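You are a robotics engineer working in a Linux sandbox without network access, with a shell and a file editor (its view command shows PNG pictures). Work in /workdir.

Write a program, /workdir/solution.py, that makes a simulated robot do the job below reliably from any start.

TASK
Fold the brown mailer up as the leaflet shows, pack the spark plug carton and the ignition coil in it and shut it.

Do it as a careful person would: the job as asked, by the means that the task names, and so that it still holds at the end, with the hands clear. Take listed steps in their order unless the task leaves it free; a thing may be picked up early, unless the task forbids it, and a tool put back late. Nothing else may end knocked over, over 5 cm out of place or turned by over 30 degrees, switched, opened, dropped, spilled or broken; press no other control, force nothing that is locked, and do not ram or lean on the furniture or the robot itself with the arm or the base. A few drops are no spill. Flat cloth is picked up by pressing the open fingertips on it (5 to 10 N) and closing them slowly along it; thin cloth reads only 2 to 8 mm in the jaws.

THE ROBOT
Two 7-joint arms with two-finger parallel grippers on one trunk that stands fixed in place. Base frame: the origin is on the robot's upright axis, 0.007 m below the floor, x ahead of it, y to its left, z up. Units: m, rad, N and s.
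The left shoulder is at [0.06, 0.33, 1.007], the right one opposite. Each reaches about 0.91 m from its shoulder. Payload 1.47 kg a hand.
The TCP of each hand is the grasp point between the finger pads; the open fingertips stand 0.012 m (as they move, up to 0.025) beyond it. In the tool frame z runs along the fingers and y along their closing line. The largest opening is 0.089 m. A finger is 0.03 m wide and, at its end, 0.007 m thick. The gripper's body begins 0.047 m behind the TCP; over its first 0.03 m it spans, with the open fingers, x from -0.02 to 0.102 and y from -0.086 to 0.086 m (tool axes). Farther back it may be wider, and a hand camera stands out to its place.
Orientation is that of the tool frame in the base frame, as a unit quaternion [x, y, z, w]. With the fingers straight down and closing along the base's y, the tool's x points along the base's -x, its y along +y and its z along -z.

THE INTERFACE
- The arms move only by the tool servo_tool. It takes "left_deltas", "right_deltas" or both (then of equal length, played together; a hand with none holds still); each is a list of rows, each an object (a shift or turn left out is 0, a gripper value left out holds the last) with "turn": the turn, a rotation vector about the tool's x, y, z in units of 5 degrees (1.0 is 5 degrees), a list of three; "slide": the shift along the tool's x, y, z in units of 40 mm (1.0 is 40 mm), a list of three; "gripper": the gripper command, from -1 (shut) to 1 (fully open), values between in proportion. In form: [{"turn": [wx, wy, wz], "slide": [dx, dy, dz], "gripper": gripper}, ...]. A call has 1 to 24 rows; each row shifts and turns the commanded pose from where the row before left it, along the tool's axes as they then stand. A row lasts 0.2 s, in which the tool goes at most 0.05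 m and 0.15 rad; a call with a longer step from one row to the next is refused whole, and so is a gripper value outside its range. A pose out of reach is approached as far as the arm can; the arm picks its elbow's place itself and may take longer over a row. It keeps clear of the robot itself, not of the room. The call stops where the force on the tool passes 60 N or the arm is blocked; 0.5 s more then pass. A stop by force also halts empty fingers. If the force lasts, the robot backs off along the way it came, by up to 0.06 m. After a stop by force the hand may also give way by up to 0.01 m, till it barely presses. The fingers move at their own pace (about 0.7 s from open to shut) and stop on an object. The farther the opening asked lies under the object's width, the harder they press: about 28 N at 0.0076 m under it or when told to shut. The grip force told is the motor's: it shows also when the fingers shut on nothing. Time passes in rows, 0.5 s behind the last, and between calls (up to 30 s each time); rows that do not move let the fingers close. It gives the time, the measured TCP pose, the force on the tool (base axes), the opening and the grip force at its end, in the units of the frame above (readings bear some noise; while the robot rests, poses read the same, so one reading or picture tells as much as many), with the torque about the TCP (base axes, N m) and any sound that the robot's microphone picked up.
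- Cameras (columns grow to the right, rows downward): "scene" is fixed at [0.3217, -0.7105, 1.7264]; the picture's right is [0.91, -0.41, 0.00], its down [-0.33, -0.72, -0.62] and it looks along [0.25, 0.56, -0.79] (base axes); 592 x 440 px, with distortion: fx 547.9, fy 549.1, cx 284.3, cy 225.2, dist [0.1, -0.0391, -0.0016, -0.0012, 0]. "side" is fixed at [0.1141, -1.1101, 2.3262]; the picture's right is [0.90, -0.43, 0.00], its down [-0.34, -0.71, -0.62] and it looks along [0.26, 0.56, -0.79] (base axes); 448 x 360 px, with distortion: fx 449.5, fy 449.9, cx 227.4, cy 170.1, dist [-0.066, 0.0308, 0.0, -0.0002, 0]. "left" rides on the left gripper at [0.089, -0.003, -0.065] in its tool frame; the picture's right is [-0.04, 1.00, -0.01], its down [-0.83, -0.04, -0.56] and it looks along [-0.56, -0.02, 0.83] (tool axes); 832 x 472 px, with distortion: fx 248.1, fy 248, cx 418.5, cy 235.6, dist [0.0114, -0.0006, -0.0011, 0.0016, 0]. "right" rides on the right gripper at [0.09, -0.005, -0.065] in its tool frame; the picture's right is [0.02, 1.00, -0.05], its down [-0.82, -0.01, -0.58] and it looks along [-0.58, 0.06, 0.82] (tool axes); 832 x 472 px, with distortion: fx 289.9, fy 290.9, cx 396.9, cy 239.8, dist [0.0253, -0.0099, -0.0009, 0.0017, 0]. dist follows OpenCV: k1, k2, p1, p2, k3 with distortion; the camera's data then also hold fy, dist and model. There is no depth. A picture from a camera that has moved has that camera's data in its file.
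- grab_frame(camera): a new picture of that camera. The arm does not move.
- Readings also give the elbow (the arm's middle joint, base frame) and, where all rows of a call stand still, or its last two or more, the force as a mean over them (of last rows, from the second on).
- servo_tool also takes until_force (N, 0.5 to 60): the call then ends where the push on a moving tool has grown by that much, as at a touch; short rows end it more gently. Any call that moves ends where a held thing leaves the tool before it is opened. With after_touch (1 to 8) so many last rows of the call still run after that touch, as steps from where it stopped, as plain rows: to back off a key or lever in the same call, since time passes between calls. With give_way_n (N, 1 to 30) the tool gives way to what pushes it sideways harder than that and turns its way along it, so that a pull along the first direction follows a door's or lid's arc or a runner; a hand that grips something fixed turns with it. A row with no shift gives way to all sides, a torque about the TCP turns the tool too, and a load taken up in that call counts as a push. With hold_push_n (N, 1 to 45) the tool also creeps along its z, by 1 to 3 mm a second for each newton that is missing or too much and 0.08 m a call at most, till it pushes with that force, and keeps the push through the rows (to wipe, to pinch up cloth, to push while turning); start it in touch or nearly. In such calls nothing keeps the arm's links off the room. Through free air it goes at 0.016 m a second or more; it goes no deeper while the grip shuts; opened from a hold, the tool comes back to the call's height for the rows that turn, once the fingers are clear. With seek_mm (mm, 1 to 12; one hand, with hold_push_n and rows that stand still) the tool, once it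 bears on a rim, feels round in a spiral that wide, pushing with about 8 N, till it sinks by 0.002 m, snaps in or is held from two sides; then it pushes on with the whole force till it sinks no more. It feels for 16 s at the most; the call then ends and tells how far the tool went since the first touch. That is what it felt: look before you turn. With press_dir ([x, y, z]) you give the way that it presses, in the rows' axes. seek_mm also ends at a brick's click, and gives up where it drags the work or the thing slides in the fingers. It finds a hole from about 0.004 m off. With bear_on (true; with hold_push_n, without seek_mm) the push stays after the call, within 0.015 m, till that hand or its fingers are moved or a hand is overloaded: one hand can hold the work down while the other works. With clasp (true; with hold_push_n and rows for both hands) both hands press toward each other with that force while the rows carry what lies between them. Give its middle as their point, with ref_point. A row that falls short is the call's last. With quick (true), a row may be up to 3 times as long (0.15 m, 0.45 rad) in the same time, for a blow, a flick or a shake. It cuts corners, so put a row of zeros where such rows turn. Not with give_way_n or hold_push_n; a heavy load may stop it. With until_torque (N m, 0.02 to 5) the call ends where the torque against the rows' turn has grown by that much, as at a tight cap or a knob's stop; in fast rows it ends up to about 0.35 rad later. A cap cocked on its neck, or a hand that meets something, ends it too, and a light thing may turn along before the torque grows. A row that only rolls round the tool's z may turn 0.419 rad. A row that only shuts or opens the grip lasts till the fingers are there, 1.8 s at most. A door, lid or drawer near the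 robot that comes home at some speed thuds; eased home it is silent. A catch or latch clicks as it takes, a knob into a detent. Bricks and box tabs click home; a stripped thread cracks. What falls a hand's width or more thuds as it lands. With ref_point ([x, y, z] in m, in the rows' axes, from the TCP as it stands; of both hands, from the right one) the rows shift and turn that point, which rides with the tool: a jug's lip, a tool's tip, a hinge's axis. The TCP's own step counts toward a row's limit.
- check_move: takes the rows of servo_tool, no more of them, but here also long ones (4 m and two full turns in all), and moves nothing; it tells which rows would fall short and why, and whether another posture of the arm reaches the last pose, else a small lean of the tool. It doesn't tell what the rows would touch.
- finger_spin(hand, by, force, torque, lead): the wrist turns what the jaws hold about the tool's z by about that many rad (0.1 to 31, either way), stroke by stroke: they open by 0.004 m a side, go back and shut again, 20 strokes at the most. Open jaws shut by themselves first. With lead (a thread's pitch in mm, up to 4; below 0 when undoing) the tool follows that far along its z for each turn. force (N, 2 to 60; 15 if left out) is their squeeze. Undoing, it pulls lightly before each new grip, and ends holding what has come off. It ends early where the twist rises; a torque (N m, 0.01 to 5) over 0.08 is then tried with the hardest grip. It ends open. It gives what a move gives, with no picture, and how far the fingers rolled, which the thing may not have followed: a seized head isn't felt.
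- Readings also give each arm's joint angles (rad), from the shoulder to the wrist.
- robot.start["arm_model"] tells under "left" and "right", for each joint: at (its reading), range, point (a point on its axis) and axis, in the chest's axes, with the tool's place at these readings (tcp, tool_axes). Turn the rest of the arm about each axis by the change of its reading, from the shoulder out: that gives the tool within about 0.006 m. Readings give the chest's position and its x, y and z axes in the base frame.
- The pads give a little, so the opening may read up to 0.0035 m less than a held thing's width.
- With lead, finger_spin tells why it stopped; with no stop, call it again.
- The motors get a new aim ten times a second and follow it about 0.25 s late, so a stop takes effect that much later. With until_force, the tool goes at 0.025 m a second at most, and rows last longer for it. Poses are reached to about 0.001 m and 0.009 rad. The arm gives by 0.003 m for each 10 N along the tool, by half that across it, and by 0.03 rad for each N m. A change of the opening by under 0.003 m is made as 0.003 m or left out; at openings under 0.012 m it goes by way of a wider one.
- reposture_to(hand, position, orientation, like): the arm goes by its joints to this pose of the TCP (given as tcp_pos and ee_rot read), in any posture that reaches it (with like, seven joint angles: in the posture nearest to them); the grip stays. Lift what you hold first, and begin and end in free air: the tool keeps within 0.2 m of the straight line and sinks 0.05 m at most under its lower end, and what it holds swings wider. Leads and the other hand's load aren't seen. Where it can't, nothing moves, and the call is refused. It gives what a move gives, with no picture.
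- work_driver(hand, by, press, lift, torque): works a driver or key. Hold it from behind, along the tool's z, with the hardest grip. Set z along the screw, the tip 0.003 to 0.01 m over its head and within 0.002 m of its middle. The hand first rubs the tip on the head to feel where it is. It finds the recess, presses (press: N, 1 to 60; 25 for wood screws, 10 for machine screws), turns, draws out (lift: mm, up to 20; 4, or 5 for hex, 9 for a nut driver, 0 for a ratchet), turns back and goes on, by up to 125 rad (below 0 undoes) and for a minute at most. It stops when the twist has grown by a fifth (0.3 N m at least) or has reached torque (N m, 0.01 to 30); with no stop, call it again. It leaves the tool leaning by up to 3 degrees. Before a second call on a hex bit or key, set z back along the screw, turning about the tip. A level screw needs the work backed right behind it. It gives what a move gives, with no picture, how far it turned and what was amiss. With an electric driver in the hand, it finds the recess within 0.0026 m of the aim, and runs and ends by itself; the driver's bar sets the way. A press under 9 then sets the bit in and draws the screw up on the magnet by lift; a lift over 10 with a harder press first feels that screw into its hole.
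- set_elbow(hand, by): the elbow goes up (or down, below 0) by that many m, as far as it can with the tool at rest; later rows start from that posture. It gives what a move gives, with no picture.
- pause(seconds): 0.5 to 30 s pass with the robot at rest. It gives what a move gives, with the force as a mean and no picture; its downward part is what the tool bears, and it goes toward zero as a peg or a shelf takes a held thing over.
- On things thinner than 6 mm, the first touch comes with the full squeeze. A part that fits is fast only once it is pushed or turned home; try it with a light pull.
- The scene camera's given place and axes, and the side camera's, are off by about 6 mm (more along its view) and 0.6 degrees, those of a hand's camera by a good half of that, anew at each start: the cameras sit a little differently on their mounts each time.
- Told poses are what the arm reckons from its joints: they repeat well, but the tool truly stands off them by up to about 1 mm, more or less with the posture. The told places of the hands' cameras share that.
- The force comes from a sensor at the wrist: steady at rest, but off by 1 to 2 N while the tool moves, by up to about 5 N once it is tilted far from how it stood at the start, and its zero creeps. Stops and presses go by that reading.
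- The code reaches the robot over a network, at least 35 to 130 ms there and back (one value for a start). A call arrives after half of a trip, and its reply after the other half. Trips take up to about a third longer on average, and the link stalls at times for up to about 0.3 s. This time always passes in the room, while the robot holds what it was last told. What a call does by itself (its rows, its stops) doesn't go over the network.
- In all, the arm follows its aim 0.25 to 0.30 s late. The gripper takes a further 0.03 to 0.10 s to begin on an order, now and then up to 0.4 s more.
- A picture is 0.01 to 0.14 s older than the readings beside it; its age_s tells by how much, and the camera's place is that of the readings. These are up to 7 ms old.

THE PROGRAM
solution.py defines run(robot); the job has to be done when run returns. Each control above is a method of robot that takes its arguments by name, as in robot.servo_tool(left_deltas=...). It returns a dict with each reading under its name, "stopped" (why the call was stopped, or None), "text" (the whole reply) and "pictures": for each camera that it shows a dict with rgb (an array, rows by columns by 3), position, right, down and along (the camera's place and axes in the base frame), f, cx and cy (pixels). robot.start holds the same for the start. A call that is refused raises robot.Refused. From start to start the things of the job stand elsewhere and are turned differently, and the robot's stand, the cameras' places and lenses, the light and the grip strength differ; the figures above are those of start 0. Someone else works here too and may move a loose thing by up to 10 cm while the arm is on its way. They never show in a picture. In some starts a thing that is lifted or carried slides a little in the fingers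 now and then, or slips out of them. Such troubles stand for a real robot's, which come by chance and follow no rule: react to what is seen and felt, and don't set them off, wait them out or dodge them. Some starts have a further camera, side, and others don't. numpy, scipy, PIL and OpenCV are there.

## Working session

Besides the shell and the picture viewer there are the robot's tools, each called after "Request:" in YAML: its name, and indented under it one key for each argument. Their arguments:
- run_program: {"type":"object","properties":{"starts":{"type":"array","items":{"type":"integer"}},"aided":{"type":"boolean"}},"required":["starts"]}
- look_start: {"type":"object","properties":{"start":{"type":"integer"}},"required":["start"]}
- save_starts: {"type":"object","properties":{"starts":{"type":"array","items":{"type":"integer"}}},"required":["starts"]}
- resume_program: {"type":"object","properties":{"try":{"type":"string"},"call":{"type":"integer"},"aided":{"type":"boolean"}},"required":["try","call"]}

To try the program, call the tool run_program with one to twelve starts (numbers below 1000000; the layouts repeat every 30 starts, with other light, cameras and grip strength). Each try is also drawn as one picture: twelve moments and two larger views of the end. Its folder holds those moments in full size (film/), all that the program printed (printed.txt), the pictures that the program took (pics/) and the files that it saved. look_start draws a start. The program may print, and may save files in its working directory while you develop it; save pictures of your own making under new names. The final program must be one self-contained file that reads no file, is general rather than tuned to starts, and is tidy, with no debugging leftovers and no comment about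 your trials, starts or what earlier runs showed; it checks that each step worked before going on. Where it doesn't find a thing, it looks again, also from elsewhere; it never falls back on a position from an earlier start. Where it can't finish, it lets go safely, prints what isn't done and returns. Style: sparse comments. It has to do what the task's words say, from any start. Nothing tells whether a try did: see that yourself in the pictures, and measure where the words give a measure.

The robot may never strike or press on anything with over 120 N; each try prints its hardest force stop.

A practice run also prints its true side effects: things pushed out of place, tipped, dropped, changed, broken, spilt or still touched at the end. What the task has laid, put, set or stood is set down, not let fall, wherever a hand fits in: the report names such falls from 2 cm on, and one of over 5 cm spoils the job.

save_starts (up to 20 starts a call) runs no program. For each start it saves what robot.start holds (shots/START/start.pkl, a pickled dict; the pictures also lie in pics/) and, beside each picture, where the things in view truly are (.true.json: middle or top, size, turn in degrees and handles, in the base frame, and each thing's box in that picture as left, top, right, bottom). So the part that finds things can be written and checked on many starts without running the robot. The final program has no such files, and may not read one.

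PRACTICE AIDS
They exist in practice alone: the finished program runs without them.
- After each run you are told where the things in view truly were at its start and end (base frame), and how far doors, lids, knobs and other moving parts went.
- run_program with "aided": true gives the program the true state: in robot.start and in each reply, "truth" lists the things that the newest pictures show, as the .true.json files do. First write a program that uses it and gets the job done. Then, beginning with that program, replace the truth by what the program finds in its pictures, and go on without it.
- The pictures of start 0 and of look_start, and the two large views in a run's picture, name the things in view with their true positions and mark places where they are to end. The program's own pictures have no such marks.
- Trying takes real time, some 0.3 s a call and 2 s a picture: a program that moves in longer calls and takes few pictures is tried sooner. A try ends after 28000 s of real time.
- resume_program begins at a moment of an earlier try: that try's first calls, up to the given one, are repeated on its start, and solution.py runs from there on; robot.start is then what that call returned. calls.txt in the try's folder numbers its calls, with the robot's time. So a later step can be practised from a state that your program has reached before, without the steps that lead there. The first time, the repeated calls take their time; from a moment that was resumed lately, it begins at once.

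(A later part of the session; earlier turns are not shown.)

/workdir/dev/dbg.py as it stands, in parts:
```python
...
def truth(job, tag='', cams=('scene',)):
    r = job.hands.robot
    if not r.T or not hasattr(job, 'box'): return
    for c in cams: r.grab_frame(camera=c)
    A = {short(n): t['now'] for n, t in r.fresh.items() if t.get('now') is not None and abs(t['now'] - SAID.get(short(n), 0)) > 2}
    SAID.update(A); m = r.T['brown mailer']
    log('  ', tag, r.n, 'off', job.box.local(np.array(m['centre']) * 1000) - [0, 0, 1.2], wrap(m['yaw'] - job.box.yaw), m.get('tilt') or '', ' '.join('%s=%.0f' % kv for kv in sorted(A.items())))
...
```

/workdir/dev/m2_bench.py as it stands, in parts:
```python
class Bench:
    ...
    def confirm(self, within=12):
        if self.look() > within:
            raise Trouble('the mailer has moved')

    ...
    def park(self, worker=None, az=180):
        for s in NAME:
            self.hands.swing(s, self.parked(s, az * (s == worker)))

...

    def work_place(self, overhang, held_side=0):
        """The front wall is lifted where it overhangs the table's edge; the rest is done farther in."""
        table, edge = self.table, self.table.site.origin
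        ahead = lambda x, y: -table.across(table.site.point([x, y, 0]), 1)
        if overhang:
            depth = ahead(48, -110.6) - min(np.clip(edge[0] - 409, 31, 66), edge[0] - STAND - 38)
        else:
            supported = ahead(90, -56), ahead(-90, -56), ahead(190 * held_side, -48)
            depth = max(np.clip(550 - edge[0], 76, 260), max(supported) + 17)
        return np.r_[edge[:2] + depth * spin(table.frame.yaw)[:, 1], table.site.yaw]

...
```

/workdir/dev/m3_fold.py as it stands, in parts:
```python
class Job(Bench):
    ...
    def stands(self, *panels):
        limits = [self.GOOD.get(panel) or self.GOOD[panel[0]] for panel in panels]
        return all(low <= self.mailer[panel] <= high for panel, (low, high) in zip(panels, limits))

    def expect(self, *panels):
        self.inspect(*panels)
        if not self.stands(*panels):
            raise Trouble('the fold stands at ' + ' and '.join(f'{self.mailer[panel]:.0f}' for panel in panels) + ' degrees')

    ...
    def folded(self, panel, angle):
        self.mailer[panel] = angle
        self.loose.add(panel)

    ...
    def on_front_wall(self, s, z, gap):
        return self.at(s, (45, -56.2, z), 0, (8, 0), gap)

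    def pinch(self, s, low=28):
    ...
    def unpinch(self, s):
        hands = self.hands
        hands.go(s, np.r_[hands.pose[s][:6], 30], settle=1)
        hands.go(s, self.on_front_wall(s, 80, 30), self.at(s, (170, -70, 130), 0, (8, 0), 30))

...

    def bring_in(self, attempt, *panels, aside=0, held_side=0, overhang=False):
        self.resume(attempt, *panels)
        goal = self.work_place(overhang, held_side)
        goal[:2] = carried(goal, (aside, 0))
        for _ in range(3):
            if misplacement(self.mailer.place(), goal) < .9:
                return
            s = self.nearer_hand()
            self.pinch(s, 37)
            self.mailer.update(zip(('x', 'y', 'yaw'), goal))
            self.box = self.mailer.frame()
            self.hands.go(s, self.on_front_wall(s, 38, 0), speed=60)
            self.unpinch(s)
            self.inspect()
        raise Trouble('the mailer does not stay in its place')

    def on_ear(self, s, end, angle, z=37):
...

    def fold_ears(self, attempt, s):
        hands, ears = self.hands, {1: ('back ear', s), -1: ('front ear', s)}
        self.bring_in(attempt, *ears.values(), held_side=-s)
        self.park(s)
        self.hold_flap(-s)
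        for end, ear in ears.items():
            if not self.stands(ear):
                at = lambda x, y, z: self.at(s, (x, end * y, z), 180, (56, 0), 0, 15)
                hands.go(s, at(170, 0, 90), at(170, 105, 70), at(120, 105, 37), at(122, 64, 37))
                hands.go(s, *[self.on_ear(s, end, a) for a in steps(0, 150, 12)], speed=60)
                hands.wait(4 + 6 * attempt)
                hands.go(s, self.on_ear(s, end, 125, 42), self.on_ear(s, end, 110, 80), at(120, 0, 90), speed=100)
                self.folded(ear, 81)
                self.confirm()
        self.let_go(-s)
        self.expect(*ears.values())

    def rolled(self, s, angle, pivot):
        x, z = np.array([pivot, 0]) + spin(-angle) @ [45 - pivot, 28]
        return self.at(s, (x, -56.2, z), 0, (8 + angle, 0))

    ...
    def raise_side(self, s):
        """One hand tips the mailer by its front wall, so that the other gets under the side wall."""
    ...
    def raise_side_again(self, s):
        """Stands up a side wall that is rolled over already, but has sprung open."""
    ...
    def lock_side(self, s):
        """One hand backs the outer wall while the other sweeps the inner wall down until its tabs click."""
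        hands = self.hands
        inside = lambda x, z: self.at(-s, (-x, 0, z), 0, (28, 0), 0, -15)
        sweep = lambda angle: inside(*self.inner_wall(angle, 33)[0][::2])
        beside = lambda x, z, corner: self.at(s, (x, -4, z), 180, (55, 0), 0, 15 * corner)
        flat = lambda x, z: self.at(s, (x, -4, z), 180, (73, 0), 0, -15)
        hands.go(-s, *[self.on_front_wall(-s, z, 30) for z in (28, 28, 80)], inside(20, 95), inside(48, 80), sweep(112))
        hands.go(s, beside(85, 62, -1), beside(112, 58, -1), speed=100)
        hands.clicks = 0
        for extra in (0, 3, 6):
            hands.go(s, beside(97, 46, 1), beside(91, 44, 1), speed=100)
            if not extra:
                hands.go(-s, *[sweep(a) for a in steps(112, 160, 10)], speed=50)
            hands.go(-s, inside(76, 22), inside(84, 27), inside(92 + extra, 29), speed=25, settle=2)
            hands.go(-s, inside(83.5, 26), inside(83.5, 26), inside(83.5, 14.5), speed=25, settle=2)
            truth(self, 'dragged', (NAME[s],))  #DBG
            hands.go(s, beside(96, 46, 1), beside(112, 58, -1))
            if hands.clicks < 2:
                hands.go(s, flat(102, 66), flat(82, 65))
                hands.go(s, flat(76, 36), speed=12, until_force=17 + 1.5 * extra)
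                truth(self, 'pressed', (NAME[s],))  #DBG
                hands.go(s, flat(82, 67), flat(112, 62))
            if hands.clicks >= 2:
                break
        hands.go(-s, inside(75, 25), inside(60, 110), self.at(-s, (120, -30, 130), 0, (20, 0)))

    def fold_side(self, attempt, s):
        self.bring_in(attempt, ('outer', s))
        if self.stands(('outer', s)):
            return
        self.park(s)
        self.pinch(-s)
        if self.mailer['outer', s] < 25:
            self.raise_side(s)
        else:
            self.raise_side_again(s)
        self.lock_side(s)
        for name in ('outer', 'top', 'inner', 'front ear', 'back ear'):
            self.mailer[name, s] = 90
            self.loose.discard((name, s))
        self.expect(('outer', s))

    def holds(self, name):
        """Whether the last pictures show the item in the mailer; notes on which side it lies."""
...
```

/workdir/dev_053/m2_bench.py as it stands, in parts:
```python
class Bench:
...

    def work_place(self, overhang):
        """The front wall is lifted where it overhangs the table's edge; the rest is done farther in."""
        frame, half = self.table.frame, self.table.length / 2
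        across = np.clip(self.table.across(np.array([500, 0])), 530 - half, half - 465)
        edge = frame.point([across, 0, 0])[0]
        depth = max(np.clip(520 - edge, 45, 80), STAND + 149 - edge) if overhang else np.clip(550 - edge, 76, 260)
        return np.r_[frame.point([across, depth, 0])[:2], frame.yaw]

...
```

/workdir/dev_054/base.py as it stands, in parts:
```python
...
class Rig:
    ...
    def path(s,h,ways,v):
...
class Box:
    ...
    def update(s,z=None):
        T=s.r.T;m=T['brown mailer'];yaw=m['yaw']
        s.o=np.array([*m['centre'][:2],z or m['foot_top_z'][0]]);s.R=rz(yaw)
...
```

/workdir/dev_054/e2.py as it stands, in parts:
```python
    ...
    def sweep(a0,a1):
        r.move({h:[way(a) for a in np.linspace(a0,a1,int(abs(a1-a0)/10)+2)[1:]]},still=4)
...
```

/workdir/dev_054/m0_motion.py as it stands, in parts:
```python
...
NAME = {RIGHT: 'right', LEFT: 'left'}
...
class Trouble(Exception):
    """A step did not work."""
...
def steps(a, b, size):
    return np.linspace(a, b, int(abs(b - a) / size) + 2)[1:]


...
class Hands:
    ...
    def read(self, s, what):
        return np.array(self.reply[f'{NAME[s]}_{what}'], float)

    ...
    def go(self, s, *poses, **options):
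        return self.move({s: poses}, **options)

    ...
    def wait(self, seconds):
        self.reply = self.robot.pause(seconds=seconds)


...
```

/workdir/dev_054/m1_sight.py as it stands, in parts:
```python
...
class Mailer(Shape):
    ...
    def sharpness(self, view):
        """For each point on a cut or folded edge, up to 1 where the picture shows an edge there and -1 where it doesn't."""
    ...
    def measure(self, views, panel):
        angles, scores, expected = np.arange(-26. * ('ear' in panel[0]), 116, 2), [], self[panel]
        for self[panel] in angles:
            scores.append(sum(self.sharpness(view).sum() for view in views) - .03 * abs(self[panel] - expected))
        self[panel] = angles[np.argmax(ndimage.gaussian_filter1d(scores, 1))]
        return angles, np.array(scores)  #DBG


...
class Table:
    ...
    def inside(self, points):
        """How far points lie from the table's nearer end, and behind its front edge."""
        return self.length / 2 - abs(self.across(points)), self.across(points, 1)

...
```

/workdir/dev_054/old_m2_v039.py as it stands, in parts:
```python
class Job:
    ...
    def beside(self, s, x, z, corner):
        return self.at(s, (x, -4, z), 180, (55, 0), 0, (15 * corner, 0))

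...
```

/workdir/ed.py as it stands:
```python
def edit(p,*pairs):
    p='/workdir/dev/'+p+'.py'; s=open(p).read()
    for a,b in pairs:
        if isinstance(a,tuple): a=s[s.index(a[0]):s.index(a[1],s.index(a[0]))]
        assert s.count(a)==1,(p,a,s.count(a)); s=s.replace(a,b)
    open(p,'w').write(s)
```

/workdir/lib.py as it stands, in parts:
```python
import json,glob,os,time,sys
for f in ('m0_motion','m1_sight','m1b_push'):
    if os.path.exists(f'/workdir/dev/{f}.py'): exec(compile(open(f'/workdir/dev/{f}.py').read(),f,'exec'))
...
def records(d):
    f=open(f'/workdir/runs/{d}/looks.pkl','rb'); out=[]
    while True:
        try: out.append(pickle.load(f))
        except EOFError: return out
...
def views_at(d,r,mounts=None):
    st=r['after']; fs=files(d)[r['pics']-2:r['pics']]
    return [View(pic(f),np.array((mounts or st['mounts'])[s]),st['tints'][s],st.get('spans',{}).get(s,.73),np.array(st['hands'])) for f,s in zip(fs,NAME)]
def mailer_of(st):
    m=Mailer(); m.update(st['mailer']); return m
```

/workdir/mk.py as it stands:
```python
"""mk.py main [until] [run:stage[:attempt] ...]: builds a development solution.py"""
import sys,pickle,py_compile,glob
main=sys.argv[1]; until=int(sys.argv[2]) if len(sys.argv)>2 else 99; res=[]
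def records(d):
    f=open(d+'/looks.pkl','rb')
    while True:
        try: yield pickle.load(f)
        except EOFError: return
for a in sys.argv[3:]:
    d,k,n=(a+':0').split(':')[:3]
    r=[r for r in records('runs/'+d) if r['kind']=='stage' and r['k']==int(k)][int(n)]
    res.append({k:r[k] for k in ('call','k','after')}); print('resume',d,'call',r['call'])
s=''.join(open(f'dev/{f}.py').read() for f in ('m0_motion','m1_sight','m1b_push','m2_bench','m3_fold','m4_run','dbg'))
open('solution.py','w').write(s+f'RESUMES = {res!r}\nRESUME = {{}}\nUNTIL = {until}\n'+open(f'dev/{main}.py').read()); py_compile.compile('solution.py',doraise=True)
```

View /tmp/m.png

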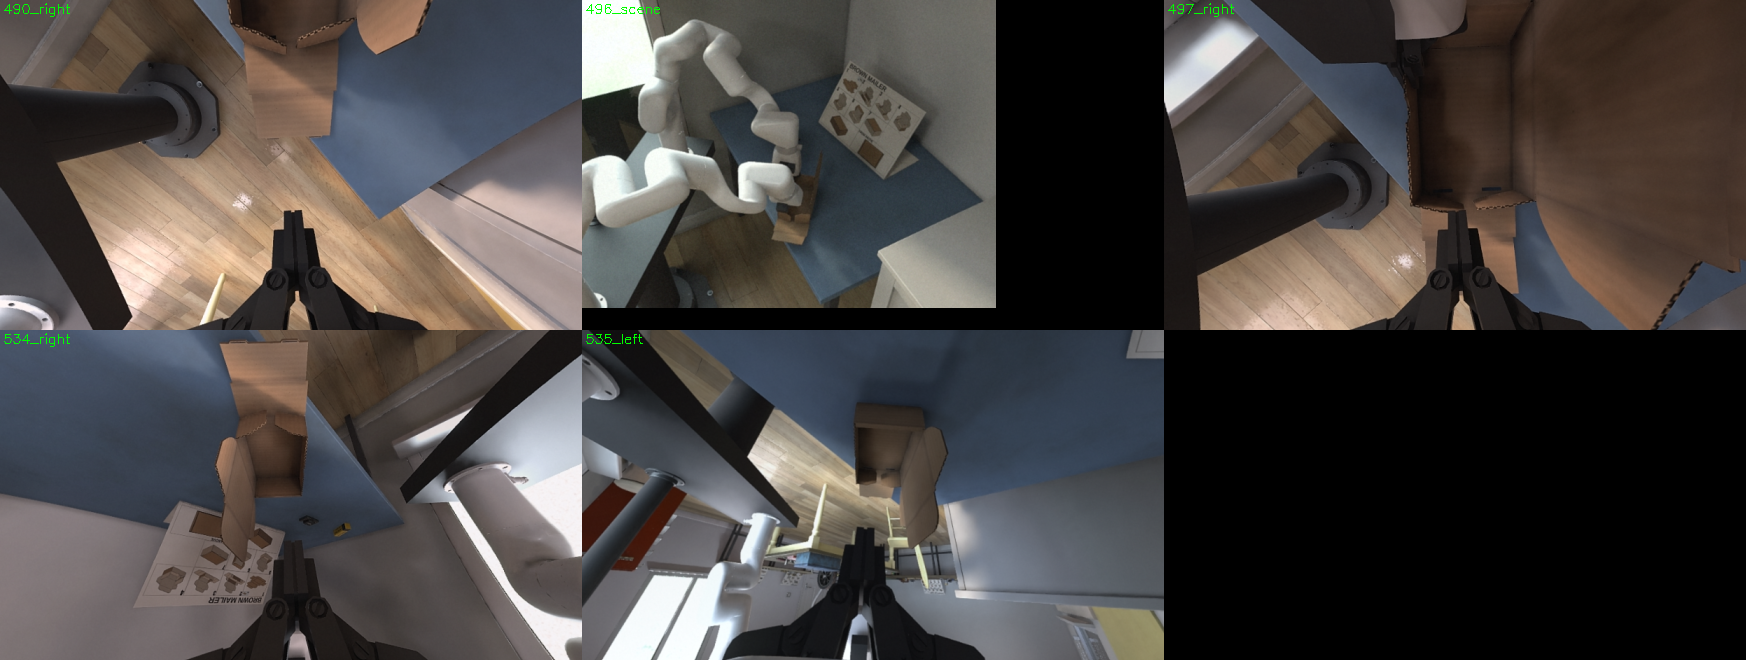

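```bash
cd /workdir && for d in runs/05[0134]_*; do for c in $(grep "side up.*ow=90" $d/log.txt | awk '{print $3+1}'); do awk -v c=$c '$1==c {printf "%s/%s ", $12,$20}' $d/trace.txt; done; done; echo; python3 - <<'E'
from ed import edit
edit('m3_fold',
(("    def fold_ears(self, attempt, s):","    def rolled("),
'''    def push_ear(self, attempt, s, end):
        hands = self.hands
        at = lambda x, y, z: self.at(s, (x, end * y, z), 180, (56, 0), 0, 15)
        hands.go(s, at(170, 0, 90), at(170, 105, 70), at(120, 105, 37), at(122, 64, 37))
        hands.go(s, *[self.on_ear(s, end, a) for a in steps(0, 154, 12)], speed=60)
        hands.wait(4 + 6 * attempt)
        truth(self, 'ear over', (NAME[s],))  #DBG
        hands.go(s, self.on_ear(s, end, 125, 42), self.on_ear(s, end, 110, 80), at(120, 0, 90), speed=100)

    def fold_ears(self, attempt, s):
        ears = {1: ('back ear', s), -1: ('front ear', s)}
        self.bring_in(attempt, *ears.values())
        self.park(s)
        self.pinch(-s)
        for end, ear in ears.items():
            if not self.stands(ear):
                self.push_ear(attempt, s, end)
                self.folded(ear, 84)
                self.confirm()
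        self.unpinch(-s)
        self.expect(*ears.values())

'''),
("aside=0, held_side=0, overhang=False","aside=0, overhang=False"),
("self.work_place(overhang, held_side)","self.work_place(overhang)"),
("""        if self.mailer['outer', s] < 25:
            self.raise_side(s)
""","""        if self.mailer['outer', s] < 25:
            for end in (1, -1) if attempt else ():
                self.push_ear(attempt, s, end)
            self.raise_side(s)
"""),
("""        hands.go(-s, *[self.on_front_wall(-s, z, 30)""","""        if hands.read(s, 'wrist_force')[2] < 2.5:
            raise Trouble('the side wall is not felt under the finger')
        hands.go(-s, *[self.on_front_wall(-s, z, 30)"""),
("self.at(-s, (-x, 0, z), 0, (28, 0), 0, -15)","self.at(-s, (-x, -1, z), 0, (28, 0), 0, -15)"),
("self.at(s, (x, -4, z), 180, (55, 0)","self.at(s, (x, -1, z), 180, (55, 0)"),
("self.at(s, (x, -4, z), 180, (73, 0)","self.at(s, (x, -1, z), 180, (73, 0)"),
("inside(83.5, 26), inside(83.5, 26), inside(83.5, 14.5)","inside(84, 27), inside(84, 27), inside(84, 11.5)"))
edit('m2_bench',
("def work_place(self, overhang, held_side=0):","def work_place(self, overhang):"),
("""            supported = ahead(90, -56), ahead(-90, -56), ahead(190 * held_side, -48)
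            depth = max(np.clip(550 - edge[0], 76, 260), max(supported) + 17)
""","""            depth = max(np.clip(550 - edge[0], 76, 260), ahead(90, -56) + 17, ahead(-90, -56) + 17)
"""))
edit('m1_sight',
("""        for self[panel] in angles:
            scores.append(sum(self.sharpness(view).sum() for view in views) - .03 * abs(self[panel] - expected))
        self[panel] = angles[np.argmax(ndimage.gaussian_filter1d(scores, 1))]
""","""        hinges = [(name, panel[1]) for name in ('outer', 'top', 'inner')] if panel[0] == 'outer' else [panel]
        for angle in angles:
            self.update(dict.fromkeys(hinges, angle))
            scores.append(sum(self.sharpness(view).sum() for view in views) - .03 * abs(angle - expected))
        self.update(dict.fromkeys(hinges, angles[np.argmax(ndimage.gaussian_filter1d(scores, 1))]))
"""))
E
cat > /tmp/t.py <<'E'
import sys; sys.path.insert(0,'/workdir')
from lib import *
for d in ['062_start23','054_start23','054_start119']+[d for d in sorted(os.listdir('runs')) if d[:3]=='053']:
    out=[]
    for r in [r for r in records(d) if r['kind']=='look' and r['panels'] and r['panels'][0][0]=='outer'][:3]:
        V=views_at(d,r); m=mailer_of(r['after']); p=r['panels'][0]; a,sc=m.measure(V,p)
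        out.append('%d/%s(%.0f,%.0f)'%(m[p],r['truth'].get(NAME[p[1]]+' outer wall',{}).get('now'),sc[a<80].max(),sc[a>=84].max()))
    print(d,*out)
E
python3 /tmp/t.py
```

```text
3.5/5.8 2.0/4.0 3.7/8.8 2.6/3.8 4.6/7.4 0.9/2.9 5.0/6.1 2.0/3.5 4.5/8.5 2.7/1.5 4.0/5.3 2.5/3.1 1.9/4.6 1.7/3.5 5.0/11.3 2.2/2.8 5.8/10.4 2.5/3.3 4.2/6.5 1.7/2.4 4.2/6.8 1.8/3.7 3.2/3.7 2.1/3.7 4.0/8.0 2.4/5.8 3.3/4.9 2.0/4.4 5.4/9.3 2.6/5.3 3.1/5.2 1.5/3.4 5.1/7.3 1.6/4.1 4.6/7.5 3.4/5.7 4.0/7.2 1.5/3.8 3.1/7.9 1.3/4.1 4.3/9.1 2.6/2.6 4.6/4.8 1.7/2.4 3.9/6.4 1.9/3.4 1.2/4.0 2.0/4.3 4.2/7.9 1.9/3.5 3.3/6.1 2.0/2.8 4.5/9.3 1.7/2.9 3.4/8.1 2.2/1.7 4.9/7.0 5.2/11.7 4.3/8.9 1.8/4.3 3.0/5.7 2.0/2.0 
062_start23 88/89.5(337,428) 6/0.4(454,394)
054_start23 52/51.7(402,311) 88/0.0(-439,-401) 80/11.7(316,314)
054_start119 54/51.7(430,321) 82/0.7(219,220) 10/12.0(328,311)
053_start101 90/89.5(310,447) 90/89.5(349,501)
053_start102 90/89.5(344,449) 92/89.5(411,503)
053_start105 92/89.5(444,581) 90/89.5(468,601)
053_start107 90/89.5(319,459) 90/89.5(375,493)
053_start108 92/89.5(384,531) 90/89.5(475,556)
053_start109 90/89.5(285,410) 90/89.5(306,432)
053_start114 90/89.5(335,479) 90/89.6(437,526)
053_start115 90/89.5(385,499) 90/89.5(400,523)
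053_start118 90/89.5(367,488) 90/89.5(298,464)
053_start96 90/89.5(360,462) 90/89.5(381,506)
053_start98 90/89.5(322,469) 90/89.5(374,476)
053_start99 92/89.5(356,507) 90/89.5(488,580)
```

```bash
cd /workdir && python3 - <<'E'
from ed import edit
edit('m3_fold',
("""        if hands.read(s, 'wrist_force')[2] < 2.5:
            raise Trouble('the side wall is not felt under the finger')
""",""),
(("""        hands.go(s, beside(85, 62, -1), beside(112, 58, -1), speed=100)""","    def holds("),
'''        hands.go(s, beside(85, 62, -1), beside(112, 58, -1), beside(97, 46, 1), beside(91, 44, 1), speed=100)
        hands.clicks = 0
        hands.go(-s, *[sweep(a) for a in steps(112, 160, 10)], speed=50)
        for extra in (0, 2, 4):
            if extra:
                hands.go(s, beside(97, 46, 1), beside(91, 44, 1), speed=100)
            hands.go(-s, inside(76, 22), inside(84, 27), inside(93 + extra, 30), speed=25, settle=2)
            hands.go(-s, inside(84, 27), inside(84, 27), inside(84, 11.5), speed=25, settle=2)
            truth(self, 'dragged', (NAME[s],))  #DBG
            hands.go(s, beside(96, 46, 1), beside(112, 58, -1))
            if hands.clicks >= 2 or not self.press_top(s, 17 + 2 * extra) or hands.clicks >= 2:
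                break
        hands.go(-s, inside(75, 25), inside(60, 110), self.at(-s, (120, -30, 130), 0, (20, 0)))

    def press_top(self, s, force):
        """Presses a side wall's top down, and tells whether it was there."""
        at = lambda x, z: self.at(s, (x, -1, z), 180, (73, 0), 0, -15)
        self.hands.go(s, at(102, 66), at(82, 65))
        missed = self.hands.go(s, at(76, 36), speed=12, until_force=force)
        truth(self, 'pressed', (NAME[s],))  #DBG
        self.hands.go(s, at(82, 67), at(112, 62))
        return not missed

    def fold_side(self, attempt, s):
        hands, wall = self.hands, ('outer', s)
        hands.clicks *= attempt > 0
        self.bring_in(attempt, wall)
        if hands.clicks and self.stands(wall):
            return
        self.park(s)
        self.pinch(-s)
        if self.mailer[wall] < 25:
            for end in (1, -1) if attempt else ():
                self.push_ear(attempt, s, end)
            self.raise_side(s)
        else:
            self.raise_side_again(s)
        self.lock_side(s)
        for name in ('outer', 'top', 'inner', 'front ear', 'back ear'):
            self.mailer[name, s] = 90
            self.loose.discard((name, s))
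        self.expect(wall)
        if not hands.clicks:
            raise Trouble('the tabs have not clicked home')

'''),
("""        flat = lambda x, z: self.at(s, (x, -1, z), 180, (73, 0), 0, -15)
""",""))
E
python3 t_kin.py 0 3 23 28 && python3 mk.py x_all
```

```text
0 t642 el 0:492
3 t643 el 8:500
23 t643 
28 t622 
```

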